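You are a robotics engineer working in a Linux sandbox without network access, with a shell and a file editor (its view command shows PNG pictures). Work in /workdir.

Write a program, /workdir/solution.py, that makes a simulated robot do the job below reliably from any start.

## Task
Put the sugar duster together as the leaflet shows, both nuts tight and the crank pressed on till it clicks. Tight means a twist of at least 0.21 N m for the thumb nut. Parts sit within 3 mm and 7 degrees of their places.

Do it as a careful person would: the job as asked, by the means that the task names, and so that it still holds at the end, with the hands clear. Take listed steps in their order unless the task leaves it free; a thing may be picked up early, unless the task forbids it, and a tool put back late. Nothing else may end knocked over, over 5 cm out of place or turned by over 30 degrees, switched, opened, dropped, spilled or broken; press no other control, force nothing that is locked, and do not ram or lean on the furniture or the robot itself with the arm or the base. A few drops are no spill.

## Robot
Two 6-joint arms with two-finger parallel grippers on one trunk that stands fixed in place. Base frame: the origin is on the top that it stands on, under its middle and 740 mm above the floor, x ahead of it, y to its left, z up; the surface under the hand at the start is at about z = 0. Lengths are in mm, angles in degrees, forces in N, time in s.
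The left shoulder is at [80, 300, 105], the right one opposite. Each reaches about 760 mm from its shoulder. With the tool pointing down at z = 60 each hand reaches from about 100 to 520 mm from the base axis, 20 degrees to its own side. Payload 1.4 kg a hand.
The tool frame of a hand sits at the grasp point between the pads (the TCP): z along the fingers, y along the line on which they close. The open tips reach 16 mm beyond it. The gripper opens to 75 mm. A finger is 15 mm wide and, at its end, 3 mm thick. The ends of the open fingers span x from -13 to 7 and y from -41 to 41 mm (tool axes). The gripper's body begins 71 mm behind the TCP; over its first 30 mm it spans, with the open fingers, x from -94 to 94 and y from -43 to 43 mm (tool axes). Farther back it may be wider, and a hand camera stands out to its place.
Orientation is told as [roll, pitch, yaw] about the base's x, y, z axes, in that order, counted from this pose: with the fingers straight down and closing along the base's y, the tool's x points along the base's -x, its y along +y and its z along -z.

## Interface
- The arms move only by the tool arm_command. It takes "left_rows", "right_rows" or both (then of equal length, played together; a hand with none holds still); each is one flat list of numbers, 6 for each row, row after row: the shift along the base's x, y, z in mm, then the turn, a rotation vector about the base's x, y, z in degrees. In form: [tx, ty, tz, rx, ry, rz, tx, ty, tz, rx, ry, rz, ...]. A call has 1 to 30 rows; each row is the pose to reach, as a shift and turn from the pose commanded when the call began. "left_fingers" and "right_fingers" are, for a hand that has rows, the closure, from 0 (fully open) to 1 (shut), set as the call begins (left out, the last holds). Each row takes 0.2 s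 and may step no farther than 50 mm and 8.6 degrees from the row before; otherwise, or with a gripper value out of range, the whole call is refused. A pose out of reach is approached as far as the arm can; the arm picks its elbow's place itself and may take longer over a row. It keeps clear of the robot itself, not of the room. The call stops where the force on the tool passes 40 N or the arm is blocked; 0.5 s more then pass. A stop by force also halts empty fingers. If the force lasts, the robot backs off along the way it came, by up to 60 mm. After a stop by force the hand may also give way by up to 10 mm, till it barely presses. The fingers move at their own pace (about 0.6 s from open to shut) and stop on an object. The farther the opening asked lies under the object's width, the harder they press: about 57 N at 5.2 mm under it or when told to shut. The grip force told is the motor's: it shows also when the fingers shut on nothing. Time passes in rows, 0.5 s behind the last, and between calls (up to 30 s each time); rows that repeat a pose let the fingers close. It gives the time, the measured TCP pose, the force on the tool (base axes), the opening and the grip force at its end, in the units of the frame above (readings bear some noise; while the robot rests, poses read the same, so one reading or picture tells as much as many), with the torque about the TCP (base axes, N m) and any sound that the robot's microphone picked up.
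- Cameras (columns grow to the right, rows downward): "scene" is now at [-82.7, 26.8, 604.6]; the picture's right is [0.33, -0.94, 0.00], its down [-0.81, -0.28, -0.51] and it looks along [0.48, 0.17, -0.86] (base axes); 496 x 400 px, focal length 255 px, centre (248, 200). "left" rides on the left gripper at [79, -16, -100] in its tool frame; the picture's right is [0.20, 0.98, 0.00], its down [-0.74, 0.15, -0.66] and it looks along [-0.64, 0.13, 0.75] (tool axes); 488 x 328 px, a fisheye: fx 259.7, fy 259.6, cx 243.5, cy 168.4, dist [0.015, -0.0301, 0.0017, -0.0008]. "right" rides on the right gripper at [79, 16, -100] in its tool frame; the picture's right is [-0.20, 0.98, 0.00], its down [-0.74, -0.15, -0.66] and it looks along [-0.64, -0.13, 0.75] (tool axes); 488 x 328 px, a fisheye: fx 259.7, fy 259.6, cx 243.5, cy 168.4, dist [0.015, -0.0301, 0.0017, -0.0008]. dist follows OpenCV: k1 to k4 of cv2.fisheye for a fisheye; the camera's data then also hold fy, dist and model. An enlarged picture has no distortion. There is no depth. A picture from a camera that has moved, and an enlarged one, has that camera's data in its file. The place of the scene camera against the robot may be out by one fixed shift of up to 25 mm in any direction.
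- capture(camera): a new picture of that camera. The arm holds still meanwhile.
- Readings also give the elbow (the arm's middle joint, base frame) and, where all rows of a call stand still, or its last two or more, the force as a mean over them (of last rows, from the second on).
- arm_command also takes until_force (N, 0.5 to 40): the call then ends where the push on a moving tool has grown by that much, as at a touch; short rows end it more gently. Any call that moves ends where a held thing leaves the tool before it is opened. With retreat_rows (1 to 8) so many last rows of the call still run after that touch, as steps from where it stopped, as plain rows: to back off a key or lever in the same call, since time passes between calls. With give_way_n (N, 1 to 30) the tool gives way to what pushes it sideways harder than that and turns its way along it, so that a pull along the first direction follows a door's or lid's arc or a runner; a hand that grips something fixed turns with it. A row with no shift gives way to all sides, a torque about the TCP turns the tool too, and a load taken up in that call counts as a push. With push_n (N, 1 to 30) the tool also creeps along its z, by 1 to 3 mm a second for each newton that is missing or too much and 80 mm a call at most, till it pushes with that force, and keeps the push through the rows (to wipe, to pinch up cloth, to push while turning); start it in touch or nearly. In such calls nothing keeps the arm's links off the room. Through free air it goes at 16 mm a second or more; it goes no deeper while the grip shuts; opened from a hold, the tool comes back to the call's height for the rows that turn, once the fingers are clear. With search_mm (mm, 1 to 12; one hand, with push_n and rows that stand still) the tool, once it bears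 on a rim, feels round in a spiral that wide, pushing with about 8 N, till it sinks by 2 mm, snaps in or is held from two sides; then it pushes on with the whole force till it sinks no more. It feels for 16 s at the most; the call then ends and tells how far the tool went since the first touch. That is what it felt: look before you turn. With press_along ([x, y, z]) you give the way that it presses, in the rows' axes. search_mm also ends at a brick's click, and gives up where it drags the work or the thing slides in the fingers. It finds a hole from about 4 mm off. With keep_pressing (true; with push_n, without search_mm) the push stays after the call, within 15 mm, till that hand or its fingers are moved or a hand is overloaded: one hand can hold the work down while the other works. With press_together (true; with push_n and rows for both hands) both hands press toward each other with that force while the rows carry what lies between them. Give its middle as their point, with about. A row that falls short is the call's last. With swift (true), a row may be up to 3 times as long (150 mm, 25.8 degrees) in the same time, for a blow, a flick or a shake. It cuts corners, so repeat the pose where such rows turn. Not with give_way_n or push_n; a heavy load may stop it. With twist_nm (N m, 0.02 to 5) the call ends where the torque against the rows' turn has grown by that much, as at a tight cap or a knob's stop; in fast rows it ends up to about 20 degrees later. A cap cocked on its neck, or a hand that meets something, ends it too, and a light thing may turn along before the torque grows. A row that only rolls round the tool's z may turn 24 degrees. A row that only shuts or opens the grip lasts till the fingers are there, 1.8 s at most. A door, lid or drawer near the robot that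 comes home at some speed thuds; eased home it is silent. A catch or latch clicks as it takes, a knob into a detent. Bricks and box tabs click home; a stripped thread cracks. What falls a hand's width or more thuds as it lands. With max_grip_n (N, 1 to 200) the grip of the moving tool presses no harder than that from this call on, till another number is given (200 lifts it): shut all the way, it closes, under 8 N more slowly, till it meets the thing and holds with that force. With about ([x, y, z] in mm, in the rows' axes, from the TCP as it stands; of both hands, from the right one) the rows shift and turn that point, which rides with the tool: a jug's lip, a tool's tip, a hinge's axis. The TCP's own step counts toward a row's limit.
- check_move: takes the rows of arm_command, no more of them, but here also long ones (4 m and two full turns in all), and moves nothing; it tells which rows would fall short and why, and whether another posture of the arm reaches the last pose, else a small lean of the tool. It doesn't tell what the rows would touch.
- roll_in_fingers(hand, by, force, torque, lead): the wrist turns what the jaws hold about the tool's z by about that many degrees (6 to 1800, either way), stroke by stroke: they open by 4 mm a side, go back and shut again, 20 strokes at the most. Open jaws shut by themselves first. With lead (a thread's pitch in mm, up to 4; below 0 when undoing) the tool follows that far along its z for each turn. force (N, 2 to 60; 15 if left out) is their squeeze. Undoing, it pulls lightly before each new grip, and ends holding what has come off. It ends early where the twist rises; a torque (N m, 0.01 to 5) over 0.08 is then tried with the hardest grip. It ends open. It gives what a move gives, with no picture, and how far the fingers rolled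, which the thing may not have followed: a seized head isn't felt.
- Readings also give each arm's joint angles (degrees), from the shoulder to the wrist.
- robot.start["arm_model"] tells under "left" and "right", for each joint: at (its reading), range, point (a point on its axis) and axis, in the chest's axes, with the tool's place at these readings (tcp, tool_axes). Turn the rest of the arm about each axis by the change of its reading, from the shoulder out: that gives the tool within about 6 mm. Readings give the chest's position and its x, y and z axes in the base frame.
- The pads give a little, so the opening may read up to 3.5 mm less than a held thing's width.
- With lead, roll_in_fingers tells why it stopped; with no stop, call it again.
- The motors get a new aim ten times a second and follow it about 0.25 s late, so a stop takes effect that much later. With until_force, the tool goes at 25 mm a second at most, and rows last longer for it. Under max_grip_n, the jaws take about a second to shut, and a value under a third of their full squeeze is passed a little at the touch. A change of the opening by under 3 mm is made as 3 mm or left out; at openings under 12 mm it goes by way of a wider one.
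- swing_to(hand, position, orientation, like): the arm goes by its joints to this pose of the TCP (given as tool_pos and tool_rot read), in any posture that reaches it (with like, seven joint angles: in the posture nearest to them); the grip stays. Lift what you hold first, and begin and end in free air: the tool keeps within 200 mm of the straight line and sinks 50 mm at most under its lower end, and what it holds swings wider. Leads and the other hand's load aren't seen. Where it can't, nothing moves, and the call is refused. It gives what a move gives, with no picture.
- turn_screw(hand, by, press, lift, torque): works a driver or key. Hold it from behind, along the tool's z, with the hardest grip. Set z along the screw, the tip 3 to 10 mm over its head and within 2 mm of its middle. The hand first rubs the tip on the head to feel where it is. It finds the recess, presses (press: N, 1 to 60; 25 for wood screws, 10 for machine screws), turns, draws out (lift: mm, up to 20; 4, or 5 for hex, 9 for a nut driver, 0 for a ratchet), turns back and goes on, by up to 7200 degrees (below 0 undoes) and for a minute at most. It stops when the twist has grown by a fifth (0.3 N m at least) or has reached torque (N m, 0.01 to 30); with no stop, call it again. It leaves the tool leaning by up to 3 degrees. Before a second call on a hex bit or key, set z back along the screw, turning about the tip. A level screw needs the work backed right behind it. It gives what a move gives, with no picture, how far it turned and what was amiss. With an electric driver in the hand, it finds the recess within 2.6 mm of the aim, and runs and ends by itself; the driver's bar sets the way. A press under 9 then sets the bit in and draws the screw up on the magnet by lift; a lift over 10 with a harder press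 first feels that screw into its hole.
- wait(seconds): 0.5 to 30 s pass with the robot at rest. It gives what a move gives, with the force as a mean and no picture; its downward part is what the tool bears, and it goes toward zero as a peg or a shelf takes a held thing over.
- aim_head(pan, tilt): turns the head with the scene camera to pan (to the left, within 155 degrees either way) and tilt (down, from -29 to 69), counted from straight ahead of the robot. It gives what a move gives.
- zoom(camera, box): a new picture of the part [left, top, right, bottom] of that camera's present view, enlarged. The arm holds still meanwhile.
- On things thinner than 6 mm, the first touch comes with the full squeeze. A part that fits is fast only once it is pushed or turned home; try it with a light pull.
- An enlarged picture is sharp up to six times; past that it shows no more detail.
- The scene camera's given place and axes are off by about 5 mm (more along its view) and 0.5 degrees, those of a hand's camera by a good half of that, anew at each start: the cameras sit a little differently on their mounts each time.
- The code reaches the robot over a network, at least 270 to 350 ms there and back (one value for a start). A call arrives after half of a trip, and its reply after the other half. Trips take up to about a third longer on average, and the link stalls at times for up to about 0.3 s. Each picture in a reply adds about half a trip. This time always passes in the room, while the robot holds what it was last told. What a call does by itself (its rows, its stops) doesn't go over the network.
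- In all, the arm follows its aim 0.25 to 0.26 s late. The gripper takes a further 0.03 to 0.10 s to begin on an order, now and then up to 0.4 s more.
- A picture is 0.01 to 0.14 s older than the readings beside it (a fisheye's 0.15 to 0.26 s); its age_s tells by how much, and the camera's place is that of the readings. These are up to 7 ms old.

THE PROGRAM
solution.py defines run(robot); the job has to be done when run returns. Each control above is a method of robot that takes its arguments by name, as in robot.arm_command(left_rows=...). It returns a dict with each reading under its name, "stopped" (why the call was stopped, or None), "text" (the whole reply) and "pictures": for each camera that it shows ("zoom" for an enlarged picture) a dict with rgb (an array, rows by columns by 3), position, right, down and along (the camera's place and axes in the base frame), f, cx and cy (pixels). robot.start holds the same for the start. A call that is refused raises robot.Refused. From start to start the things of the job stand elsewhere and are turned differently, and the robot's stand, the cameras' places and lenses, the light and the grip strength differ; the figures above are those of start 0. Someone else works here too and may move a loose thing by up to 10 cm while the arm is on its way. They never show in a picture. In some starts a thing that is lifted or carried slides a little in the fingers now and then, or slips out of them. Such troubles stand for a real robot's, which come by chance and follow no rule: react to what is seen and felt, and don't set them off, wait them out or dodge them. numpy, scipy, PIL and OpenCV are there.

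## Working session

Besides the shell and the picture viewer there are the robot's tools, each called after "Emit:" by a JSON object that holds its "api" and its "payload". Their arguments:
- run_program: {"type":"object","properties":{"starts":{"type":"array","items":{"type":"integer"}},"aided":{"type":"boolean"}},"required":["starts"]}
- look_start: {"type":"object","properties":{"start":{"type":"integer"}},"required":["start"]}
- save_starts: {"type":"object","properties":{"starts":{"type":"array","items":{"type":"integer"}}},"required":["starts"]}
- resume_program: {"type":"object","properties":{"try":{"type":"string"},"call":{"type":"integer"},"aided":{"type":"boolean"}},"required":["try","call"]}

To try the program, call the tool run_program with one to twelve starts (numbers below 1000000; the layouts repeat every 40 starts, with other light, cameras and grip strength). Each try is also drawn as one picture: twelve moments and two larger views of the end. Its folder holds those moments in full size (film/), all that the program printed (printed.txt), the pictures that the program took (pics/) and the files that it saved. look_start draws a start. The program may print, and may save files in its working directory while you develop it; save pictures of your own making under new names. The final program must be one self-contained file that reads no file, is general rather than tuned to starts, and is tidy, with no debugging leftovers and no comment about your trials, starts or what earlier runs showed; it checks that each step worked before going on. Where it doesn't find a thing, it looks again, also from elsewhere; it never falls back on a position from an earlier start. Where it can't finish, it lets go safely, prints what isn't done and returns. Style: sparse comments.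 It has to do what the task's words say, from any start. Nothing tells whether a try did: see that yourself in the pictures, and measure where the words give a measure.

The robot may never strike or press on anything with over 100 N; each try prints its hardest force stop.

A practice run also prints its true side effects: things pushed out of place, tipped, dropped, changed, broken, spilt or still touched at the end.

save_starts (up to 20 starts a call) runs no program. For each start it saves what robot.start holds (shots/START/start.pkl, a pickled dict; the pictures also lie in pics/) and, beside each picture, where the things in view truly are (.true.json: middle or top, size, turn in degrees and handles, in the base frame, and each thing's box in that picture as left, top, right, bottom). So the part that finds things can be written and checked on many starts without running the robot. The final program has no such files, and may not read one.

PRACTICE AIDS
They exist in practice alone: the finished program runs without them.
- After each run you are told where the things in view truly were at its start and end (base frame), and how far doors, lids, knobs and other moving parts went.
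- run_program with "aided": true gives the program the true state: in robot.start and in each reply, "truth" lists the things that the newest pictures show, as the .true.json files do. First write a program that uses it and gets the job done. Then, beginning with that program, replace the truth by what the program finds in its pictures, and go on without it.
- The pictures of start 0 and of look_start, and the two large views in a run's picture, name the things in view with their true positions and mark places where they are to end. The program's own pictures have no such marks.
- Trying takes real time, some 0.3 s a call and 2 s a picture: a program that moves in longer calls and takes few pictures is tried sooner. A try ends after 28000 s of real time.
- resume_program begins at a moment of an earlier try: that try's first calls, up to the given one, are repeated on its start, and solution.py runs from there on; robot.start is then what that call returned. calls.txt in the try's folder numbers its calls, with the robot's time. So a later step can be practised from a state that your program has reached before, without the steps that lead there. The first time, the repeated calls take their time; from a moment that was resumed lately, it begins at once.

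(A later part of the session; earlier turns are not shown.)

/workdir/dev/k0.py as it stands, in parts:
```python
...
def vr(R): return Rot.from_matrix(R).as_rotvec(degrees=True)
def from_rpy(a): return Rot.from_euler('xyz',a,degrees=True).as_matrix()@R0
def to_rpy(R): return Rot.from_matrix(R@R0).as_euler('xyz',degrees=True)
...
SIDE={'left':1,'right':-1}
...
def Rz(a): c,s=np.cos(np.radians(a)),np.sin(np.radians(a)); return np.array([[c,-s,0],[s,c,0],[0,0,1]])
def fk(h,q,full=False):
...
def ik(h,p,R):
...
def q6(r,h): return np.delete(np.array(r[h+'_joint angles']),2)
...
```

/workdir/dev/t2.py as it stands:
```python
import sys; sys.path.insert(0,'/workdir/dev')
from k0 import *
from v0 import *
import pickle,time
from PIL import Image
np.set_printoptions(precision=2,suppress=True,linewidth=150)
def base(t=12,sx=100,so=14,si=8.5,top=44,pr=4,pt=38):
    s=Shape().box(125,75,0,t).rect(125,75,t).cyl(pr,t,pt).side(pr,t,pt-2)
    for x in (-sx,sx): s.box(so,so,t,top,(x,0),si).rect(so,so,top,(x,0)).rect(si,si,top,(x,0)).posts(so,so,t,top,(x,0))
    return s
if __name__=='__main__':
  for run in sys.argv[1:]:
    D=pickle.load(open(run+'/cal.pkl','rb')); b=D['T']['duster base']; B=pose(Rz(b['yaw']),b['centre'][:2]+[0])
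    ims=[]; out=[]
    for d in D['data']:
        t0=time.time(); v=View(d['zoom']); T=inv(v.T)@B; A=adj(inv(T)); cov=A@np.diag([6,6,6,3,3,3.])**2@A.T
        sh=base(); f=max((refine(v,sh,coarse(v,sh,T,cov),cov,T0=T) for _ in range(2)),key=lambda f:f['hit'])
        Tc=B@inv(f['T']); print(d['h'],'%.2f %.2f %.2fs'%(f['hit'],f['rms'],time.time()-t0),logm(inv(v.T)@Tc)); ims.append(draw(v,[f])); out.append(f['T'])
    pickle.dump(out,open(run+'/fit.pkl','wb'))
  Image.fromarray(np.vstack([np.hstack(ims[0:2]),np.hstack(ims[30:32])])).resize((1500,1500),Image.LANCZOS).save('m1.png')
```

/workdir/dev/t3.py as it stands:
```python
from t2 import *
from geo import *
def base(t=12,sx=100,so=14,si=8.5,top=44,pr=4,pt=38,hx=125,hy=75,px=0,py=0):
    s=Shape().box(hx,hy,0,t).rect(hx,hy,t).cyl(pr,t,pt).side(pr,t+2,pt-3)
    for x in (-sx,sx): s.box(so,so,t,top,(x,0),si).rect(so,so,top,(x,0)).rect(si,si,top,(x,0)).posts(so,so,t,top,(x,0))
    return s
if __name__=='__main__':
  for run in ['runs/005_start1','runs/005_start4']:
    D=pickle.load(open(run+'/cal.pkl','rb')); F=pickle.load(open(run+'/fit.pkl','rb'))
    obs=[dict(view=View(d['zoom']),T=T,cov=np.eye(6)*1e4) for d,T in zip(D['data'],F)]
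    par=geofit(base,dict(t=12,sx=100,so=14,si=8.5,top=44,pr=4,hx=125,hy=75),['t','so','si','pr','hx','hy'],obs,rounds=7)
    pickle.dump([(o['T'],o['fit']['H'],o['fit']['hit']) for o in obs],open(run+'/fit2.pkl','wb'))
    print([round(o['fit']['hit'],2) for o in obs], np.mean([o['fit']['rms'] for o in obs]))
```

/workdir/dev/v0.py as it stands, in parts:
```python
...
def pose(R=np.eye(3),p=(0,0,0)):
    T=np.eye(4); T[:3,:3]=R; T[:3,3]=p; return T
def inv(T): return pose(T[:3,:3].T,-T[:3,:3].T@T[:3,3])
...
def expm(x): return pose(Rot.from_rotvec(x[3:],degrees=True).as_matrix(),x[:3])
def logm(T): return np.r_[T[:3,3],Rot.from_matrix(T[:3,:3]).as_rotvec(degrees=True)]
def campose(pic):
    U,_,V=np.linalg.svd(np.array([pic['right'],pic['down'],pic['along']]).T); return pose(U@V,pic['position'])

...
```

```bash
cd /workdir; sed -i 's/dict(t=12,sx=100,so=14,si=8.5,top=44,pr=4,hx=125,hy=75)/dict(t=13.4,sx=98,so=13.8,si=8.3,top=44,pr=4,hx=124.7,hy=74.6)/; s/^    print(\[round.*//' dev/t3.py; python3 dev/t3.py | awk 'NR%7==0'
cat > dev/t4.py <<'EOF'
from t2 import *
from scipy.optimize import least_squares
CAM={h:pose(np.linalg.svd(np.array([[.203*s,.979,0],[-.739,.153*s,-.656],[-.643,.133*s,.755]]).T)[0]@np.linalg.svd(np.array([[.203*s,.979,0],[-.739,.153*s,-.656],[-.643,.133*s,.755]]).T)[2],[78.3,-16.2*s,-99.6]) for h,s in SIDE.items()}
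def load(run):
    D=pickle.load(open(run+'/cal.pkl','rb')); F=pickle.load(open(run+'/fit2.pkl','rb')); b=D['T']['duster base']
    B=pose(Rz(b['yaw']),b['centre'][:2]+[0]); out=[]
    for d,(T,H,hit) in zip(D['data'],F):
        h=d['h']; r=d['r']; p=np.array(r[h+'_tool_pos']); R=from_rpy(r[h+'_tool_rot'])
        out.append(dict(h=h,q=ik(h,p,R),qc=d['q'],read=pose(R,p),cam=campose(d['zoom']),T=T,H=H,hit=hit,B=B,F=r[h+'_wrist_force'],tq=r[h+'_wrist_torque']))
    return out
if __name__=='__main__':
  for run in ['runs/005_start1','runs/005_start4']:
    O=load(run)
    for h in SIDE:
        print(run,h,'cam-in-tool',np.mean([logm(inv(CAM[h])@inv(o['read'])@o['cam']) for o in O if o['h']==h],0),np.std([logm(inv(CAM[h])@inv(o['read'])@o['cam']) for o in O if o['h']==h],0))
        for o in O:
            if o['h']!=h: continue
            Tt=o['B']@inv(o['T'])@inv(CAM[h]); q=ik(h,Tt[:3,3],Tt[:3,:3])
            if run[-1]=='1':print(o['q'].round(0),'dq',q-o['q'],'dp',(Tt[:3,3]-o['read'][:3,3]).round(1),'dr',vr(Tt[:3,:3]@o['read'][:3,:3].T).round(1),'%.2f'%o['hit'])
EOF
python3 dev/t4.py
```

```text
hit 0.96 {'t': 13.39, 'so': 13.84, 'si': 8.33, 'pr': 3.97, 'hx': 124.62, 'hy': 74.65}
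hit 0.87 {'t': 13.38, 'so': 13.87, 'si': 8.25, 'pr': 3.96, 'hx': 124.78, 'hy': 74.65}
runs/005_start1 left cam-in-tool [ 0.15 -0.66 -0.32 -0.1  -0.14  0.08] [2.7  0.71 1.78 0.58 1.08 0.98]
[ 36. -55. 128.  62.  90. -48.] dq [ 4.29 -2.19 -0.   -0.32  0.7  -0.15] dp [-6.5 -8.1  6.9] dr [-1.1 -2.4 -3.9] 0.95
[28.  1. 92. 73. 83. 18.] dq [ 0.16 -1.57  0.89 -1.29 -2.27 -0.49] dp [-3.4 -6.   5. ] dr [-2.8 -0.8 -1.2] 0.98
[ 34.   2.  91.  75.  83. -71.] dq [ 0.27 -1.85  1.86 -2.05 -2.3  -2.5 ] dp [-2.6 -7.7  1.4] dr [-2.7 -1.1 -3.2] 0.91
[ 55. -33. 113.  70. 105.  38.] dq [ 1.93 -0.8   0.11 -0.39 -1.03  0.57] dp [-7.8 -6.3  2.3] dr [-1.7  0.3 -2. ] 0.96
[ 52.  -5.  89.  80. 106.  45.] dq [ 0.88 -0.93  0.63  0.11 -2.16 -0.75] dp [-10.4  -3.    0.5] dr [-1.1  1.5 -2.2] 0.97
[  0. -17. 105.  78.  61. -34.] dq [-0.46 -2.    0.87 -1.37 -3.65 -4.31] dp [ 1.6 -6.   6.2] dr [-2.6 -4.7 -4.1] 0.97
[ 73. -41. 124.  68. 121.  84.] dq [ 2.45 -0.04 -0.53  1.    0.04  3.01] dp [-7.7 -3.7  2.4] dr [-1.4  0.9 -0.2] 0.97
[33. 12. 81. 77. 95. 53.] dq [-0.21 -1.52  1.38 -1.   -3.49 -2.94] dp [-7.5 -4.1  3.6] dr [-3.   0.8 -3.3] 0.94
[ 16.  -9.  93.  80.  71. -70.] dq [ 0.22 -2.15  1.67 -1.91 -2.76 -3.18] dp [-0.9 -8.6  3.8] dr [-2.7 -2.8 -3.9] 0.97
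[39. -6. 91. 79. 94. 64.] dq [ 0.13 -1.44  1.15 -1.4  -1.91  0.29] dp [-4.1 -4.8  3. ] dr [-2.6 -0.1 -0.4] 0.97
[31. -0. 89. 75. 87. 12.] dq [ 0.39 -1.45  1.21 -1.67 -2.35 -3.05] dp [-3.1 -5.6  2.3] dr [-2.3 -1.1 -4. ] 0.98
[ 36. -35. 117.  64.  88. -28.] dq [ 1.56 -1.47  0.25 -1.3  -1.24 -1.66] dp [-2.3 -8.4  5.8] dr [-1.6 -2.  -3.6] 0.99
[ 11. -34. 121.  63.  67. -89.] dq [ 0.21 -2.55  0.91 -0.87 -3.12 -3.92] dp [-3.1 -9.7  8.6] dr [-1.6 -3.9 -4.9] 0.98
[40.  1. 87. 76. 93. -4.] dq [ 0.28 -1.36  1.16 -1.12 -1.66  0.31] dp [-4.9 -4.4  1.3] dr [-2.1  0.1 -0.5] 0.97
[20.  8. 86. 76. 76.  9.] dq [-0.18 -1.73  1.75 -2.2  -3.28 -1.3 ] dp [-1.9 -6.9  3.5] dr [-3.7 -1.3 -1.7] 0.96
[27. 16. 77. 80. 79. 18.] dq [-0.26 -1.76  1.98 -1.54 -1.65 -0.93] dp [-3.2 -1.2  2.1] dr [-2.  -0.7 -0.9] 0.93
[ 52. -10.  98.  77. 107.  89.] dq [ 0.57 -1.05  0.71 -0.86 -2.2  -0.55] dp [-7.8 -5.2  1.7] dr [-2.   0.9 -1.7] 0.96
[ 30. -29. 122.  57.  80. -79.] dq [ 0.64 -2.21  1.15 -1.27 -2.34 -2.79] dp [-3.9 -8.8  5.2] dr [-1.9 -2.2 -4.2] 0.96
[36. -0. 85. 80. 92. 43.] dq [ 0.07 -1.37  1.08 -1.23 -2.19 -0.19] dp [-4.5 -4.9  3. ] dr [-2.6 -0.  -0.9] 0.96
[ 40. -31. 118.  61.  95.  14.] dq [ 1.13 -1.27  0.24 -1.61 -1.48 -1.89] dp [-1.8 -7.9  5.5] dr [-1.8 -1.8 -3.5] 0.98
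[ 22. -51. 131.  58.  80.  46.] dq [ 0.77 -2.51  0.16 -0.5  -1.69 -0.6 ] dp [-6.5 -4.6  8.1] dr [-1.9 -2.4 -2.4] 0.96
[ 37. -21. 116.  58.  86. -49.] dq [ 0.89 -1.78  1.02 -1.21 -1.69 -2.17] dp [-3.7 -7.2  3.3] dr [-1.7 -1.4 -3.6] 0.96
runs/005_start1 right cam-in-tool [-0.22 -0.93 -1.01 -0.04  0.03  0.11] [2.51 0.79 2.68 0.92 1.4  0.9 ]
[ 81.  14.  75.  76. 122.  23.] dq [ 3.05  1.55 -3.1   0.49  2.24 -0.43] dp [-10.8  13.9   8.1] dr [ 0.5 -2.3  2.8] 0.94
[ 88.   8.  88.  71. 131.  46.] dq [ 2.99  1.94 -2.7   0.28  2.03  2.1 ] dp [-12.7  15.6   4.5] dr [ 1.9 -1.7  1. ] 0.95
[ 60.  18.  69.  71. 103.  22.] dq [ 2.35 -0.49 -0.05 -2.19  0.03 -3.31] dp [-8.1 14.   5.8] dr [ 1.1 -2.1  5.3] 0.98
[ 60.  18.  72.  69.  95. -53.] dq [ 2.72 -0.36 -0.22 -2.55  1.94 -2.68] dp [-4.7 18.   8.9] dr [ 1.2 -3.8  4.5] 0.90
[55. 18. 68. 71. 91. -0.] dq [ 2.56 -1.03  0.57 -2.72  1.8  -0.74] dp [-5.4 13.6  6.8] dr [ 1.5 -3.4  2.5] 0.95
[ 73.   0.  89.  66. 111.  70.] dq [ 3.35  0.21 -0.84 -1.37  2.97  1.12] dp [-9.4 12.8  7.3] dr [ 1.7 -2.8  1.1] 0.96
[37. 22. 70. 69. 69.  3.] dq [ 1.62 -2.59  2.9  -4.5   0.09 -4.32] dp [-1.3  9.2  4.9] dr [ 2.3 -5.5  5.3] 0.95
[55.  8. 80. 66. 88. 19.] dq [ 2.9  -0.91  0.43 -2.73  3.98 -0.3 ] dp [-1.5 10.5  5.8] dr [ 0.7 -4.8  1.3] 0.94
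[ 84.   2. 100.  58. 128.  31.] dq [ 3.34  1.32 -2.28  0.12  3.68  0.3 ] dp [-9.1 12.9  9.9] dr [ 0.8 -3.4  1.8] 0.94
[ 70. -23. 117.  46. 111. -19.] dq [ 5.13  0.2  -1.38 -1.36  3.35 -2.27] dp [-10.6  16.4  14.9] dr [ 0.4 -4.2  4.5] 0.92
[47. 33. 52. 77. 80. -5.] dq [ 1.92 -2.44  3.01 -3.83  0.77 -1.89] dp [-5.2 10.6  5.2] dr [ 1.7 -3.4  3.4] 0.96
[56. 22. 68. 71. 94. 51.] dq [ 2.13 -1.1   0.96 -2.94  2.03 -0.27] dp [-4.  11.3  4.9] dr [ 1.5 -3.3  1.7] 0.97
[ 55.  -4. 103.  47.  92. -13.] dq [ 3.15 -1.01  0.3  -2.72  2.89 -2.61] dp [-3.  12.6 10.5] dr [ 0.6 -5.   3.5] 0.93
[ 45.  12.  65.  77.  80. -16.] dq [ 2.56 -1.71  1.36 -1.06  0.78 -1.99] dp [-11.    6.7   4.4] dr [ 0.2 -2.3  4. ] 0.96
[ 69.   7.  84.  69. 105. -30.] dq [ 3.31  0.21 -1.08 -2.28  3.36 -1.34] dp [-4.5 17.9 10.4] dr [ 1.4 -4.3  3.3] 0.96
[ 43. -12. 101.  56.  79. -72.] dq [ 3.75 -1.57  0.29 -2.9   2.31 -1.92] dp [-5.  16.4 15. ] dr [ 1.1 -5.3  3.9] 0.97
[ 62.  16.  61.  81. 100.  39.] dq [ 2.68 -0.57 -0.07 -1.79  2.2   0.17] dp [-7.2 10.9  6. ] dr [ 1.3 -2.9  1.7] 0.95
[ 39.  17.  79.  65.  69. -28.] dq [ 2.14 -1.98  1.35 -4.16  0.68 -3.87] dp [ 1.7 15.   9.3] dr [ 2.4 -6.   5.2] 0.95
[ 54.  27.  51.  80.  86. -21.] dq [ 2.55 -1.12  0.88 -1.67  3.22 -1.16] dp [-5.1  7.6  5.6] dr [-0.3 -3.9  2.4] 0.93
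[55.  5. 89. 62. 93. 31.] dq [ 2.52 -1.1   0.51 -3.24  1.92 -0.5 ] dp [-2.8 13.5  7.3] dr [ 2.1 -3.7  2.1] 0.94
[20.  8. 91. 63. 49. -1.] dq [ 1.12 -2.9   2.86 -4.41 -0.81 -3.75] dp [-1.5  5.9  3.5] dr [ 2.2 -6.6  4.1] 0.94
[ 29.  10.  88.  66.  55. -88.] dq [ 1.96 -2.8   2.33 -4.55  1.57 -2.94] dp [ 1.9 11.2  9.9] dr [ 1.4 -6.9  3.7] 0.96
runs/005_start4 left cam-in-tool [-0.37 -0.43  0.11 -0.23  0.03 -0.17] [3.17 0.48 1.16 0.42 1.23 1.02]
runs/005_start4 right cam-in-tool [ 0.13 -0.38  0.18 -0.16  0.06  0.07] [2.64 0.67 2.29 0.84 1.24 0.82]
```

```bash
cd /workdir; cat > dev/t5.py <<'EOF'
from t4 import *
D=pickle.load(open('runs/005_start1/cal.pkl','rb'))
for d in D['data'][:14]:
    h=d['h']; r=d['r']; p=np.array(r[h+'_tool_pos']); R=from_rpy(r[h+'_tool_rot']); f=lambda pic:ik(h,*(lambda T:(T[:3,3],T[:3,:3]))(campose(pic)@inv(CAM[h])))
    print(d['q'].round(0),'read-cmd',(q6(r,h)-d['q']).round(1),'pic',(f(d['pic'])-q6(r,h)).round(1),'zoom-pic',(f(d['zoom'])-f(d['pic'])).round(2))
EOF
python3 dev/t5.py
```

```text
[ 40. -55. 129.  64.  94. -46.] read-cmd [-4.7 -0.8 -0.2 -1.6 -3.8 -2.4] pic [ 0.3 -0.2  0.1  0.1  0.2 -0.7] zoom-pic [-0.01  0.    0.    0.    0.03 -0.18]
[28.  1. 90. 74. 83. 22.] read-cmd [-0.1 -0.5  2.4 -1.5 -0.  -3.9] pic [ 0.1 -0.1  0.   0.2 -0.2  1.1] zoom-pic [ 0.03 -0.03 -0.27  0.28  0.    0.33]
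[ 34.   2.  93.  73.  81. -76.] read-cmd [ 0.3  0.8 -2.1  1.7  1.3  4.6] pic [ 0.1 -0.1  0.1  0.  -0.1 -1.3] zoom-pic [-0.    0.04 -0.01  0.01 -0.02 -0.11]
[ 55. -34. 113.  71. 106.  41.] read-cmd [-0.1  0.8 -0.6 -0.4 -1.1 -3.5] pic [ 0.6 -0.2  0.4 -0.1  0.5  1.2] zoom-pic [-0.02  0.    0.   -0.02  0.02  0.07]
[ 51.  -4.  87.  83. 104.  45.] read-cmd [ 1.  -0.8  2.5 -3.4  1.7  0.6] pic [ 0.2 -0.   0.   1.1 -0.   0.5] zoom-pic [-0.    0.   -0.02  0.07  0.    0.02]
[ -0. -18. 108.  75.  57. -38.] read-cmd [ 0.7  0.8 -2.4  2.8  3.9  3.6] pic [-0.  -0.1  0.2 -0.1 -1.2 -2. ] zoom-pic [ 0.01 -0.02  0.02 -0.   -0.08 -0.21]
[ 71. -40. 123.  68. 121.  89.] read-cmd [ 2.1 -0.3  0.4 -0.7  0.8 -4.2] pic [0.4 0.  0.1 0.1 1.3 2.5] zoom-pic [-0.   -0.   -0.01  0.05  0.09  0.2 ]
[33. 14. 79. 80. 91. 49.] read-cmd [ 0.4 -1.1  1.8 -3.   3.6  4.8] pic [-0.   0.  -0.2  0.9 -1.3 -1. ] zoom-pic [ 0.05 -0.   -0.06  0.1  -0.07 -0.07]
[ 13.  -9.  95.  79.  68. -72.] read-cmd [ 2.7  0.3 -1.6  1.2  3.8  2.5] pic [-0.  -0.2  0.1  0.  -0.5 -1.6] zoom-pic [-0.   -0.   -0.    0.01 -0.03 -0.12]
[39. -4. 89. 80. 95. 67.] read-cmd [ 0.6 -1.4  2.  -0.7 -0.2 -3.4] pic [ 0.2 -0.1  0.2 -0.1  0.4  1.9] zoom-pic [ 0.01  0.01 -0.03  0.01  0.03  0.15]
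[31.  0. 89. 75. 86.  8.] read-cmd [ 0.1 -0.3  0.2 -0.   1.1  4.3] pic [ 0.  -0.1  0.2 -0.1 -0.3 -1.4] zoom-pic [ 0.06 -0.04  0.11 -0.06 -0.   -0.08]
[ 39. -36. 118.  63.  92. -26.] read-cmd [-2.3  1.2 -1.5  0.8 -3.5 -1.9] pic [ 0.2 -0.1  0.2 -0.6  0.  -0.9] zoom-pic [-0.01 -0.01  0.01 -0.   -0.01 -0.06]
[ 11. -34. 121.  65.  65. -90.] read-cmd [ 0.2 -0.3  0.  -1.1  1.4  1. ] pic [-0.1 -0.1  0.1  0.1 -1.  -2.2] zoom-pic [-0.25 -0.    0.02 -0.   -0.23 -0.29]
[40.  3. 84. 80. 94. -0.] read-cmd [ 0.2 -1.9  2.9 -3.5 -1.5 -4.2] pic [ 0.1 -0.1  0.1  0.5  0.6  1.6] zoom-pic [ 0.02  0.01  0.02 -0.    0.08  0.18]
```

```bash
cd /workdir; cat > dev/t6.py <<'EOF'
from t4 import *
def grav(h,q):
    p,R,P,A=fk(h,q,True)
    ms=[(1.0,(P[1]+P[2])/2,1),(1.0,(P[2]+P[3])/2,2),(.4,(P[3]+P[4])/2,3),(.4,P[4],4),(.7,P[4]+R@[0,0,70],5)]
    return np.array([sum(np.cross(c-P[j],[0,0,-9.81*m])@A[j] for m,c,k in ms if k>=j)/1000 for j in range(6)])
def prep(run):
    O=load(run); prev={}
    for o in O:
        h=o['h']; T=o['cam']@inv(CAM[h]); o['q']=ik(h,T[:3,3],T[:3,:3]); o['g']=grav(h,o['q'])
        o['dir']=np.tanh((o['q']-prev.get(h,np.array([0,-35,90,60,90,0.])))/2); prev[h]=o['q']
        o['L']=np.linalg.cholesky(np.linalg.inv(np.linalg.inv(o['H'])+np.diag([.2,.2,.2,.05,.05,.05])**2)).T
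    return O
blocks={'off':(6,5),'cam':(6,[3,3,3,.5,.5,.5]),'g':(6,2),'bl':(6,1),'gain':(6,3),'sg':(6,1),'root':(6,[5,5,5,2,2,2]),'sin':(12,2)}
def model(h,o,x):
    z=np.zeros(6); q=o['q']+x.get('off',z)+x.get('g',z)*o['g']+x.get('bl',z)*o['dir']+x.get('gain',z)*(o['q']-[0,0,90,60,90,0])/100+x.get('sg',z)*np.tanh(o['g']/.1)
    if 'sin' in x: q=q+x['sin'][:6]*np.sin(np.radians(o['q']))+x['sin'][6:]*np.cos(np.radians(o['q']))
    p,R=fk(h,q); return expm(x.get('root',z))@pose(R,p)@CAM[h]@expm(x.get('cam',z))
def fit(O,h,use):
    Os=[o for o in O if o['h']==h and o['hit']>.8]; sig=np.concatenate([np.broadcast_to(blocks[k][1],blocks[k][0]) for k in use]+[[.4,.4,.3]])
    def unpack(v):
        x={};i=0
        for k in use: x[k]=v[i:i+blocks[k][0]]; i+=blocks[k][0]
        return x,expm([v[-3],v[-2],0,0,0,v[-1]])
    def err(v):
        x,dB=unpack(v); return [logm(inv(o['T'])@inv(model(h,o,x))@o['B']@dB) for o in Os]
    r=least_squares(lambda v:np.r_[np.concatenate([o['L']@e for o,e in zip(Os,err(v))]),v/sig],np.zeros(len(sig)))
    E=np.array(err(r.x)); print(h,use,'rms',E.std(0)); 
    for k,v in unpack(r.x)[0].items(): print('     ',k,v)
    return E,Os
if __name__=='__main__':
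  for run in ['runs/005_start1','runs/005_start4']:
    O=prep(run)
    for h in SIDE:
        for use in (['off','cam'],['off','cam','g'],['off','cam','g','bl'],['off','cam','g','bl','root','gain','sg']): fit(O,h,use)
EOF
python3 dev/t6.py
```

```text
left ['off', 'cam'] rms [0.62 0.57 1.17 0.23 0.24 0.15]
      off [-0.65 -0.18  0.15 -1.74 -3.12 -2.87]
      cam [-1.6   0.8   0.79 -0.23  0.12  0.26]
left ['off', 'cam', 'g'] rms [0.54 0.65 0.95 0.34 0.17 0.22]
      off [-0.86 -1.7  -3.02 -0.51 -3.27 -3.22]
      cam [-1.21 -1.25  2.53 -0.38  0.    0.14]
      g [ 0.    0.21  0.55  0.39  3.5  -0.  ]
left ['off', 'cam', 'g', 'bl'] rms [0.43 0.57 0.81 0.29 0.18 0.17]
      off [-0.89 -1.67 -2.12 -0.46 -3.27 -3.37]
      cam [-0.99 -1.5   2.64 -0.42 -0.08  0.05]
      g [-0.    0.22  0.36  0.48  3.62  0.  ]
      bl [-0.11 -0.11 -0.08 -0.1  -0.09 -0.04]
left ['off', 'cam', 'g', 'bl', 'root', 'gain', 'sg'] rms [0.38 0.31 0.36 0.13 0.07 0.06]
      off [ 0.18 -0.28 -0.6  -1.37 -3.19 -2.34]
      cam [-0.13  0.07  1.97 -0.25 -0.08 -0.03]
      g [ 0.    0.03  0.17  0.67  1.67 -0.  ]
      bl [-0.11 -0.06 -0.05 -0.03 -0.1  -0.08]
      root [-0.74  1.7  -0.86  0.4  -0.7   0.87]
      gain [-0.68  0.3  -0.24  0.33 -0.25 -0.02]
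      sg [ 0.    0.31 -0.02 -0.63  0.03  0.  ]
right ['off', 'cam'] rms [0.73 0.99 0.71 0.1  0.21 0.16]
      off [ 1.59  0.32 -0.44 -3.06  0.1  -4.12]
      cam [-0.12  3.36 -2.38 -0.17 -0.28 -0.28]
right ['off', 'cam', 'g'] rms [0.57 1.01 0.45 0.13 0.21 0.15]
      off [ 1.57 -0.74  0.03 -3.18  0.08 -4.24]
      cam [-0.31  4.28 -3.17 -0.15 -0.22 -0.22]
      g [ 0.    0.09  0.06 -0.23  0.36 -0.  ]
right ['off', 'cam', 'g', 'bl'] rms [0.41 0.99 0.4  0.12 0.15 0.14]
      off [ 1.72 -0.56  1.47 -3.2   0.28 -4.16]
      cam [-0.95  4.51 -3.63 -0.18 -0.14 -0.1 ]
      g [-0.    0.06 -0.21 -0.3   0.24 -0.  ]
      bl [-0.1  -0.08 -0.12 -0.18 -0.13 -0.01]
right ['off', 'cam', 'g', 'bl', 'root', 'gain', 'sg'] rms [0.42 0.81 0.37 0.12 0.11 0.11]
      off [ 1.98 -1.02  1.88 -3.24  0.14 -3.64]
      cam [-2.1   1.76  1.04 -0.   -0.03  0.1 ]
      g [ 0.    0.29 -0.41 -0.05 -2.72  0.  ]
      bl [-0.12 -0.01 -0.07 -0.11 -0.16 -0.09]
      root [-2.97  2.2   0.82 -0.32 -0.79 -1.87]
      gain [ 0.4  -3.23  0.38 -0.42 -2.23 -0.03]
      sg [ 0.   -0.04  0.07 -0.24 -0.09  0.  ]
left ['off', 'cam'] rms [0.7  0.72 0.63 0.17 0.19 0.16]
      off [-1.31  0.33  0.17  1.65 -0.65  4.17]
      cam [-0.28  2.82 -1.92  0.06  0.11  0.06]
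left ['off', 'cam', 'g'] rms [0.66 0.71 0.61 0.13 0.21 0.16]
      off [-1.28 -0.1  -1.63  1.87 -0.62  4.2 ]
      cam [-0.06  2.17 -0.93  0.1   0.1   0.03]
      g [-0.    0.06  0.3   0.09  0.36  0.  ]
left ['off', 'cam', 'g', 'bl'] rms [0.36 0.46 0.45 0.16 0.17 0.12]
      off [-1.23  0.4  -2.65  2.21 -0.59  4.23]
      cam [ 0.04  1.38 -1.18 -0.06  0.07  0.  ]
      g [-0.    0.05  0.36  0.17  0.58 -0.  ]
      bl [-0.19 -0.05 -0.01 -0.03 -0.14 -0.1 ]
left ['off', 'cam', 'g', 'bl', 'root', 'gain', 'sg'] rms [0.31 0.41 0.38 0.07 0.1  0.07]
      off [-1.22  0.73 -1.22  1.76 -0.72  4.78]
      cam [ 0.28  0.01 -0.   -0.08  0.04 -0.05]
      g [-0.   -0.    0.16  0.61  1.48  0.  ]
      bl [-0.18 -0.07 -0.04 -0.03 -0.12 -0.09]
      root [ 2.41  5.7   1.16  0.22 -0.5  -0.8 ]
      gain [0.11 1.39 0.97 1.11 0.39 0.07]
      sg [-0.    0.03 -0.05 -0.01  0.06  0.  ]
right ['off', 'cam'] rms [0.93 0.97 1.39 0.21 0.31 0.2 ]
      off [-3.07  0.76  0.21  5.21 -1.22  1.45]
      cam [ 3.37 -0.38  4.17  0.22 -0.22 -0.42]
right ['off', 'cam', 'g'] rms [0.85 0.99 0.96 0.31 0.29 0.17]
      off [-2.86  2.99 -4.71  6.88 -1.13  1.89]
      cam [ 3.09 -6.49  9.14 -0.03 -0.28 -0.46]
      g [ 0.   -0.23  0.42 -0.18  0.91 -0.  ]
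right ['off', 'cam', 'g', 'bl'] rms [0.61 0.77 0.89 0.32 0.31 0.14]
      off [-2.81  3.14 -5.19  7.   -1.08  1.72]
      cam [ 2.96 -7.1   9.63 -0.03 -0.24 -0.41]
      g [ 0.   -0.22  0.44 -0.06  1.24  0.  ]
      bl [-0.11  0.    0.06  0.04  0.05 -0.11]
right ['off', 'cam', 'g', 'bl', 'root', 'gain', 'sg'] rms [0.38 0.48 0.34 0.1  0.09 0.1 ]
      off [-3.89  1.88 -1.83  4.7  -1.21  2.08]
      cam [ 0.96 -1.68  2.92 -0.08 -0.04 -0.08]
      g [-0.   -0.34  0.3   0.44 -2.57  0.  ]
      bl [-0.11 -0.08 -0.03  0.    0.01 -0.05]
      root [ 5.38 -4.99 -5.9  -0.8  -0.17  2.8 ]
      gain [ 0.3   5.27  1.03  1.25 -2.46  0.1 ]
      sg [ 0.    0.08 -0.07  1.39  0.11 -0.  ]
```

Emit:
{"api": "run_program", "payload": {"starts": [1]}}

```text
start 1: the program ran to its end; ended at 70 s after 49 calls; force stops 0; side effects: none; picture: runs/006_start1/film.png
truly, at the start (base frame, mm): duster base middle [346.0, 91.0, 22.0], turned -98.0 degrees; bearing ring middle [272.0, 264.0, 9.0], turned -169.0 degrees; catch pan middle [292.0, 450.0, 16.0], turned -90.0 degrees; wire grid middle [448.0, 450.0, 17.0], turned -90.0 degrees; hopper bridge middle [488.0, -210.0, 17.0], turned -90.0 degrees; square column middle [495.0, 345.0, 66.0], turned -90.0 degrees; square column middle [495.0, 290.0, 66.0], turned -90.0 degrees; spout collar middle [164.0, -352.0, 15.0], turned -79.0 degrees; hopper tube middle [145.0, -144.0, 26.0], turned 131.0 degrees; sieve cup middle [254.0, -250.0, 32.0], turned -13.0 degrees; stirring paddle middle [361.0, -126.0, 49.0], turned -126.0 degrees; hopper lid middle [343.0, -203.0, 12.0], turned 125.0 degrees; shaft bush middle [356.0, -278.0, 14.0], turned -178.0 degrees; thumb nut middle [325.0, 320.0, 11.0], turned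 -90.0 degrees; thumb nut middle [368.0, 310.0, 11.0], turned 107.0 degrees; crank handle middle [427.0, -180.0, 19.0], turned 86.0 degrees
truly, at the end (base frame, mm): duster base middle [346.0, 91.0, 22.0], turned -98.0 degrees; bearing ring middle [272.0, 264.0, 9.0], turned -169.0 degrees; catch pan middle [292.0, 450.0, 16.0], turned -90.0 degrees; wire grid middle [448.0, 450.0, 17.0], turned -90.0 degrees; hopper bridge middle [488.0, -210.0, 17.0], turned -90.0 degrees; square column middle [495.0, 345.0, 66.0], turned -90.0 degrees; square column middle [495.0, 290.0, 66.0], turned -90.0 degrees; hopper tube middle [145.0, -144.0, 26.0], turned 131.0 degrees; sieve cup middle [254.0, -250.0, 32.0], turned -13.0 degrees; stirring paddle middle [361.0, -126.0, 49.0], turned -126.0 degrees; hopper lid middle [343.0, -203.0, 12.0], turned 125.0 degrees; shaft bush middle [356.0, -278.0, 14.0], turned -178.0 degrees; thumb nut middle [325.0, 320.0, 11.0], turned -90.0 degrees; thumb nut middle [368.0, 310.0, 11.0], turned 107.0 degrees; crank handle middle [427.0, -180.0, 19.0], turned 86.0 degrees; sugar duster leaflet middle [635.0, -260.0, 133.0], turned -90.0 degrees
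md [-0.5 -0.5 -0.5 -1.  -1.  -1. ] [-0.71 -0.13 -0.97 -1.77 -1.48 -1.52] [-0.68  0.2  -0.67 -2.02 -1.75 -1.61] [2.9, 0.4, 0.6]
+ 38.4 cmd [-0.25 -0.25 -0.25 -0.5  -0.5  -0.5 ] [-0.59 -0.15 -0.95 -1.28 -1.19 -1.09] [-0.57  0.28 -0.85 -1.21 -1.27 -1.01] [3.4, 0.0, 1.8]
+ 39.5 cmd [0. 0. 0. 0. 0. 0.] [-0.33 -0.11 -0.96 -0.52 -0.84 -0.71] [-0.2   0.21 -0.72 -0.77 -0.53 -0.65] [0.7, 1.3, 1.7]
+ 40.5 cmd [0.25 0.25 0.25 0.5  0.5  0.5 ] [-0.1  -0.13 -0.43 -0.34 -0.31 -0.18] [-0.1   0.16 -0.18 -0.65 -0.24 -0.24] [2.6, -0.5, 3.1]
+ 41.6 cmd [0.5 0.5 0.5 1.  1.  1. ] [ 0.26 -0.21  0.32 -0.11  0.33  0.57] [ 0.21  0.25 -0.22  0.39  0.34  0.29] [1.1, 0.0, 1.5]
+ 42.7 cmd [0.75 0.75 0.75 1.5  1.5  1.5 ] [ 0.45 -0.1   0.27  0.53  0.66  1.  ] [ 0.36  0.19 -0.13  0.82  0.85  0.84] [0.8, 0.7, 2.6]
+ 43.7 cmd [1. 1. 1. 2. 2. 2.] [0.68 0.05 0.33 1.24 1.1  1.3 ] [0.78 0.17 1.05 0.92 1.39 1.33] [0.8, 1.8, 1.1]
+ 44.8 cmd [1.25 1.25 1.25 2.5  2.5  2.5 ] [1.02 0.11 0.7  1.44 1.69 1.88] [0.96 0.03 1.38 1.24 1.92 1.84] [-0.3, 0.4, 1.4]
+ 45.9 cmd [1.5 1.5 1.5 3.  3.  3. ] [1.07 0.49 0.83 2.14 2.09 2.38] [1.16 0.05 1.47 1.69 2.32 2.39] [-0.3, 1.6, 1.8]
+ 46.9 cmd [1.75 1.75 1.75 3.5  3.5  3.5 ] [1.46 0.7  1.25 2.66 2.9  2.95] [1.44 0.64 1.28 2.83 2.8  2.84] [-0.9, 2.0, 1.0]
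+ 48.3 cmd [2. 2. 2. 4. 4. 4.] [1.75 1.   1.36 3.1  3.46 3.41] [1.55 0.54 1.85 2.84 3.23 3.38] [0.3, 1.6, 2.4]
w 50.1 cmd [2. 2. 2. 4. 4. 4.] [1.72 1.07 1.54 3.15 3.43 3.4 ] [1.57 0.56 1.8  3.01 3.27 3.43] [-0.4, 1.2, 1.6]
0 51.6 cmd [2. 2. 2. 4. 4. 4.] [1.74 1.15 1.46 3.25 3.44 3.42] [1.6  0.59 1.77 3.07 3.37 3.46] [-0.6, 1.0, 0.8]
0 53.1 cmd [2. 2. 2. 4. 4. 4.] [1.75 1.12 1.54 3.2  3.44 3.42] [1.58 0.67 1.65 3.18 3.26 3.39] [-1.4, 1.7, 1.4]
0 54.6 cmd [2. 2. 2. 4. 4. 4.] [1.75 1.1  1.59 3.17 3.44 3.43] [1.59 0.73 1.62 3.15 3.26 3.39] [0.0, 1.9, 0.9]
d 58.5 cmd [2. 2. 2. 4. 4. 4.] [1.92 2.36 2.21 3.95 3.93 4.12] [2.08 2.12 1.51 4.25 4.17 4.28] [1.6, 0.2, -0.1]
w 59.8 cmd [2. 2. 2. 4. 4. 4.] [1.92 2.26 2.33 3.83 3.94 4.12] [2.08 2.12 1.51 4.25 4.17 4.28] [0.4, -0.5, -0.9]
d 63.7 cmd [2. 2. 2. 4. 4. 4.] [2.01 2.28 2.02 4.2  3.88 3.73] [1.98 2.46 2.18 4.24 4.04 3.98] [1.0, 0.2, -0.6]
w 65.0 cmd [2. 2. 2. 4. 4. 4.] [2.01 2.28 2.02 4.2  3.88 3.73] [1.98 2.46 2.18 4.24 4.04 3.98] [0.1, 0.5, -0.4]
d 68.9 cmd [2. 2. 2. 4. 4. 4.] [1.97 1.89 2.21 3.82 3.95 4.05] [1.94 2.33 2.11 3.86 3.96 4.09] [-1.0, 1.5, 0.3]
w 70.3 cmd [2. 2. 2. 4. 4. 4.] [1.98 1.9  2.2  3.82 3.96 4.06] [1.94 2.33 2.11 3.86 3.96 4.09] [-2.3, 1.5, -1.3]
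```

```bash
cd /workdir; cat $(ls -d runs/*/ | tail -1)printed.txt
```

```text
left [454.31 156.48 168.32] 1.1 None [ 0.5  0.3 -1.1  2.1 -0.4  0.5]
right [565.12 -92.71 126.96] 2.4 None [ 1.1 -0.7  0.8  3.1 -0.5 -3.2]
w 3.8 cmd [0. 0. 0. 0. 0. 0.] [ 0.31  0.34 -0.64  0.7  -0.4   0.53] [ 0.13 -0.55  0.22  1.59 -0.44 -0.8 ] [2.8, -1.0, 2.4]
w 5.1 cmd [0. 0. 0. 0. 0. 0.] [ 0.29  0.33 -0.63  0.7  -0.41  0.52] [ 0.14 -0.63  0.35  1.45 -0.39 -0.82] [3.1, -2.2, 2.2]
w 6.5 cmd [0. 0. 0. 0. 0. 0.] [ 0.28  0.32 -0.6   0.67 -0.41  0.5 ] [ 0.11 -0.65  0.4   1.38 -0.49 -0.85] [2.1, -1.1, 1.6]
s 8.2 cmd [2. 2. 2. 4. 4. 4.] [1.47 1.07 1.13 3.33 2.98 3.25] [1.67 0.4  1.98 2.74 3.34 3.17] [0.5, 0.9, 1.8]
w 9.6 cmd [2. 2. 2. 4. 4. 4.] [1.42 1.2  1.03 3.5  2.99 3.3 ] [1.71 0.48 2.1  3.14 3.51 3.25] [0.5, 0.0, 1.5]
w 11.0 cmd [2. 2. 2. 4. 4. 4.] [1.43 1.15 1.11 3.47 3.   3.31] [1.7  0.6  2.03 3.3  3.43 3.21] [0.0, 1.4, 2.2]
w 12.3 cmd [2. 2. 2. 4. 4. 4.] [1.43 1.12 1.2  3.41 2.95 3.22] [1.7  0.59 2.08 3.25 3.43 3.21] [0.5, 0.5, 2.2]
w 16.2 cmd [2. 2. 2. 4. 4. 4.] [1.5  1.18 1.29 3.38 3.12 3.38] [1.75 0.65 2.04 3.3  3.54 3.27] [0.5, 1.5, 1.4]
- 17.2 cmd [1.75 1.75 1.75 3.5  3.5  3.5 ] [1.5  1.17 1.33 3.44 3.21 3.38] [1.65 0.77 1.91 3.45 3.39 3.24] [0.1, 0.3, 0.9]
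- 18.3 cmd [1.5 1.5 1.5 3.  3.  3. ] [1.41 1.16 1.35 3.42 3.08 3.3 ] [1.54 0.81 1.86 3.42 3.3  3.23] [0.6, -0.2, 1.3]
- 19.4 cmd [1.25 1.25 1.25 2.5  2.5  2.5 ] [1.27 1.19 1.3  3.44 3.04 2.99] [1.45 0.83 1.8  3.4  3.22 3.23] [-2.7, 0.6, -0.5]
- 20.4 cmd [1. 1. 1. 2. 2. 2.] [1.23 1.17 1.33 2.6  2.73 2.65] [1.32 0.79 1.7  3.08 2.7  2.78] [0.9, -1.5, 0.3]
- 21.5 cmd [0.75 0.75 0.75 1.5  1.5  1.5 ] [1.15 1.11 1.39 1.96 2.16 2.21] [1.03 0.75 1.52 2.37 2.09 2.15] [0.4, -2.2, 1.2]
- 22.6 cmd [0.5 0.5 0.5 1.  1.  1. ] [1.04 1.03 1.42 1.59 1.86 1.57] [0.85 0.84 1.08 2.2  1.62 1.73] [0.5, -1.2, -0.6]
- 23.6 cmd [0.25 0.25 0.25 0.5  0.5  0.5 ] [0.71 1.11 1.33 1.19 1.47 1.35] [0.68 0.91 0.87 1.53 1.22 1.22] [0.0, -1.6, -2.2]
- 24.7 cmd [0. 0. 0. 0. 0. 0.] [0.51 1.03 1.19 0.79 1.01 0.81] [0.38 0.74 1.1  1.06 0.8  0.62] [0.0, -1.2, -2.3]
- 25.8 cmd [-0.25 -0.25 -0.25 -0.5  -0.5  -0.5 ] [0.1  1.09 0.49 0.62 0.15 0.09] [0.08 0.83 0.5  0.43 0.07 0.23] [-0.7, 0.5, -3.0]
- 27.0 cmd [-0.5 -0.5 -0.5 -1.  -1.  -1. ] [-0.1   0.69  0.47 -0.16 -0.19 -0.52] [-0.09  0.74  0.59 -0.22 -0.38 -0.31] [0.5, -1.2, -2.4]
- 28.1 cmd [-0.75 -0.75 -0.75 -1.5  -1.5  -1.5 ] [-0.43  0.69 -0.15 -0.34 -0.56 -0.8 ] [-0.17  0.83  0.31 -0.55 -0.53 -0.79] [-0.5, -0.6, -2.7]
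- 29.1 cmd [-1. -1. -1. -2. -2. -2.] [-0.68  0.41 -0.54 -0.95 -1.26 -1.26] [-0.61  0.68  0.51 -1.39 -1.26 -1.3 ] [1.2, -1.4, -1.9]
- 30.2 cmd [-1.25 -1.25 -1.25 -2.5  -2.5  -2.5 ] [-0.83  0.25 -0.77 -1.34 -1.72 -1.81] [-0.7   0.76 -1.01 -1.36 -1.62 -1.83] [-0.7, -0.4, -3.1]
- 31.3 cmd [-1.5 -1.5 -1.5 -3.  -3.  -3. ] [-1.16 -0.17 -0.86 -1.81 -2.25 -2.4 ] [-0.93  0.45 -1.02 -1.9  -2.05 -2.32] [0.8, -1.8, -2.0]
w 33.1 cmd [-1.5 -1.5 -1.5 -3.  -3.  -3. ] [-1.16 -0.2  -0.87 -1.86 -2.26 -2.4 ] [-0.97  0.5  -1.19 -1.77 -2.13 -2.43] [0.2, -0.8, -2.4]
+ 34.2 cmd [-1.25 -1.25 -1.25 -2.5  -2.5  -2.5 ] [-1.13 -0.18 -0.95 -1.9  -2.3  -2.46] [-0.96  0.24 -0.87 -2.08 -2.1  -2.33] [4.2, -1.7, 1.3]
+ 35.2 cmd [-1. -1. -1. -2. -2. -2.] [-1.02 -0.2  -0.92 -1.92 -2.14 -2.36] [-0.91  0.23 -0.97 -2.07 -2.02 -2.32] [1.5, -0.5, -0.1]
+ 36.3 cmd [-0.75 -0.75 -0.75 -1.5  -1.5  -1.5 ] [-0.88 -0.24 -0.8  -2.   -2.1  -2.  ] [-0.69  0.25 -0.96 -1.98 -1.78 -2.04] [2.6, 0.3, 0.0]
+ 37.4 cmd [-0.5 -0.5 -0.5 -1.  -1.  -1. ] [-0.71 -0.13 -0.97 -1.77 -1.48 -1.52] [-0.68  0.2  -0.67 -2.02 -1.75 -1.61] [2.9, 0.4, 0.6]
+ 38.4 cmd [-0.25 -0.25 -0.25 -0.5  -0.5  -0.5 ] [-0.59 -0.15 -0.95 -1.28 -1.19 -1.09] [-0.57  0.28 -0.85 -1.21 -1.27 -1.01] [3.4, 0.0, 1.8]
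+ 39.5 cmd [0. 0. 0. 0. 0. 0.] [-0.33 -0.11 -0.96 -0.52 -0.84 -0.71] [-0.2   0.21 -0.72 -0.77 -0.53 -0.65] [0.7, 1.3, 1.7]
+ 40.5 cmd [0.25 0.25 0.25 0.5  0.5  0.5 ] [-0.1  -0.13 -0.43 -0.34 -0.31 -0.18] [-0.1   0.16 -0.18 -0.65 -0.24 -0.24] [2.6, -0.5, 3.1]
+ 41.6 cmd [0.5 0.5 0.5 1.  1.  1. ] [ 0.26 -0.21  0.32 -0.11  0.33  0.57] [ 0.21  0.25 -0.22  0.39  0.34  0.29] [1.1, 0.0, 1.5]
+ 42.7 cmd [0.75 0.75 0.75 1.5  1.5  1.5 ] [ 0.45 -0.1   0.27  0.53  0.66  1.  ] [ 0.36  0.19 -0.13  0.82  0.85  0.84] [0.8, 0.7, 2.6]
+ 43.7 cmd [1. 1. 1. 2. 2. 2.] [0.68 0.05 0.33 1.24 1.1  1.3 ] [0.78 0.17 1.05 0.92 1.39 1.33] [0.8, 1.8, 1.1]
+ 44.8 cmd [1.25 1.25 1.25 2.5  2.5  2.5 ] [1.02 0.11 0.7  1.44 1.69 1.88] [0.96 0.03 1.38 1.24 1.92 1.84] [-0.3, 0.4, 1.4]
+ 45.9 cmd [1.5 1.5 1.5 3.  3.  3. ] [1.07 0.49 0.83 2.14 2.09 2.38] [1.16 0.05 1.47 1.69 2.32 2.39] [-0.3, 1.6, 1.8]
+ 46.9 cmd [1.75 1.75 1.75 3.5  3.5  3.5 ] [1.46 0.7  1.25 2.66 2.9  2.95] [1.44 0.64 1.28 2.83 2.8  2.84] [-0.9, 2.0, 1.0]
+ 48.3 cmd [2. 2. 2. 4. 4. 4.] [1.75 1.   1.36 3.1  3.46 3.41] [1.55 0.54 1.85 2.84 3.23 3.38] [0.3, 1.6, 2.4]
w 50.1 cmd [2. 2. 2. 4. 4. 4.] [1.72 1.07 1.54 3.15 3.43 3.4 ] [1.57 0.56 1.8  3.01 3.27 3.43] [-0.4, 1.2, 1.6]
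0 51.6 cmd [2. 2. 2. 4. 4. 4.] [1.74 1.15 1.46 3.25 3.44 3.42] [1.6  0.59 1.77 3.07 3.37 3.46] [-0.6, 1.0, 0.8]
0 53.1 cmd [2. 2. 2. 4. 4. 4.] [1.75 1.12 1.54 3.2  3.44 3.42] [1.58 0.67 1.65 3.18 3.26 3.39] [-1.4, 1.7, 1.4]
0 54.6 cmd [2. 2. 2. 4. 4. 4.] [1.75 1.1  1.59 3.17 3.44 3.43] [1.59 0.73 1.62 3.15 3.26 3.39] [0.0, 1.9, 0.9]
d 58.5 cmd [2. 2. 2. 4. 4. 4.] [1.92 2.36 2.21 3.95 3.93 4.12] [2.08 2.12 1.51 4.25 4.17 4.28] [1.6, 0.2, -0.1]
w 59.8 cmd [2. 2. 2. 4. 4. 4.] [1.92 2.26 2.33 3.83 3.94 4.12] [2.08 2.12 1.51 4.25 4.17 4.28] [0.4, -0.5, -0.9]
d 63.7 cmd [2. 2. 2. 4. 4. 4.] [2.01 2.28 2.02 4.2  3.88 3.73] [1.98 2.46 2.18 4.24 4.04 3.98] [1.0, 0.2, -0.6]
w 65.0 cmd [2. 2. 2. 4. 4. 4.] [2.01 2.28 2.02 4.2  3.88 3.73] [1.98 2.46 2.18 4.24 4.04 3.98] [0.1, 0.5, -0.4]
d 68.9 cmd [2. 2. 2. 4. 4. 4.] [1.97 1.89 2.21 3.82 3.95 4.05] [1.94 2.33 2.11 3.86 3.96 4.09] [-1.0, 1.5, 0.3]
w 70.3 cmd [2. 2. 2. 4. 4. 4.] [1.98 1.9  2.2  3.82 3.96 4.06] [1.94 2.33 2.11 3.86 3.96 4.09] [-2.3, 1.5, -1.3]
```

```bash
cd /workdir
cat > dev/e4.py <<'EOF'
import time,os,pickle
def run(robot):
    rng=np.random.default_rng(0)
    H=list(SIDE); qc={'left':np.array([20,15,80,55,90,0.]),'right':np.array([20,35,55,50,90,30.])}; log=[]
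    home={h:qc[h].copy() for h in H}
    for h in H:
        p,R=fk(h,qc[h]); r=robot.swing_to(hand=h,position=list(map(float,p)),orientation=list(map(float,to_rpy(R))))
    def cmd(seq,tag,**kw):
        for h in H:
            p0,Rs=fk(h,qc[h]); kw[h+'_rows']=[float(x) for d in seq for p,R in [fk(h,qc[h]+d)] for x in np.r_[p-p0,vr(R@Rs.T)]]; qc[h]=qc[h]+seq[-1]
        r=robot.arm_command(**kw); r.pop('pictures'); log.append((tag,{h:qc[h].copy() for h in H},r)); return r
    d=np.array([.4,1.2,-.6,.7,.7,.7])
    def pat(a0,a1,n,hold): return [a*(-1)**i for i,a in enumerate(np.linspace(a0,a1,n)) for _ in range(hold)]+[0]
    pats={'A':pat(2.5,1,10,1),'B':pat(3.5,1,14,1),'C':pat(1.8,.8,7,2),'D':pat(2,1.4,8,1),'E':pat(2.2,.6,11,2),'F':pat(2.8,.8,24,1)}
    for k in range(8):
        for name,pt in pats.items():
            step=home['left']+rng.uniform(-1,1,6)*[2,2,2,2,2,3]-qc['left']
            cmd([step/2,step]+[step+d*a for a in pt],name,swift=True)
        r=robot.wait(seconds=.5); log.append(('w',{h:qc[h].copy() for h in H},r))
    pickle.dump(log,open('log.pkl','wb'))
EOF
cat dev/k0.py dev/e4.py > solution.py
cat > dev/t7.py <<'EOF'
from t2 import *
for run in sys.argv[1:]:
  L=pickle.load(open(run+'/log.pkl','rb'))
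  for h in SIDE:
    print(run,h)
    for tag in sorted(set(l[0] for l in L)):
        E=[];Q=[]
        for t,qc,r in L:
            if t==tag:
                p,R=fk(h,qc[h]); pr=np.array(r[h+'_tool_pos']); Rr=from_rpy(r[h+'_tool_rot']); A=Rz(SIDE[h]*qc[h][0]); E.append(np.r_[A@(pr-p),A@vr(Rr@R.T)]); Q.append(q6(r,h)-qc[h])
        print(' ',tag,np.mean(E,0)[:3],np.std(E,0),'q',np.mean(Q,0),np.std(Q,0))
EOF
```

```text
(no output)
```

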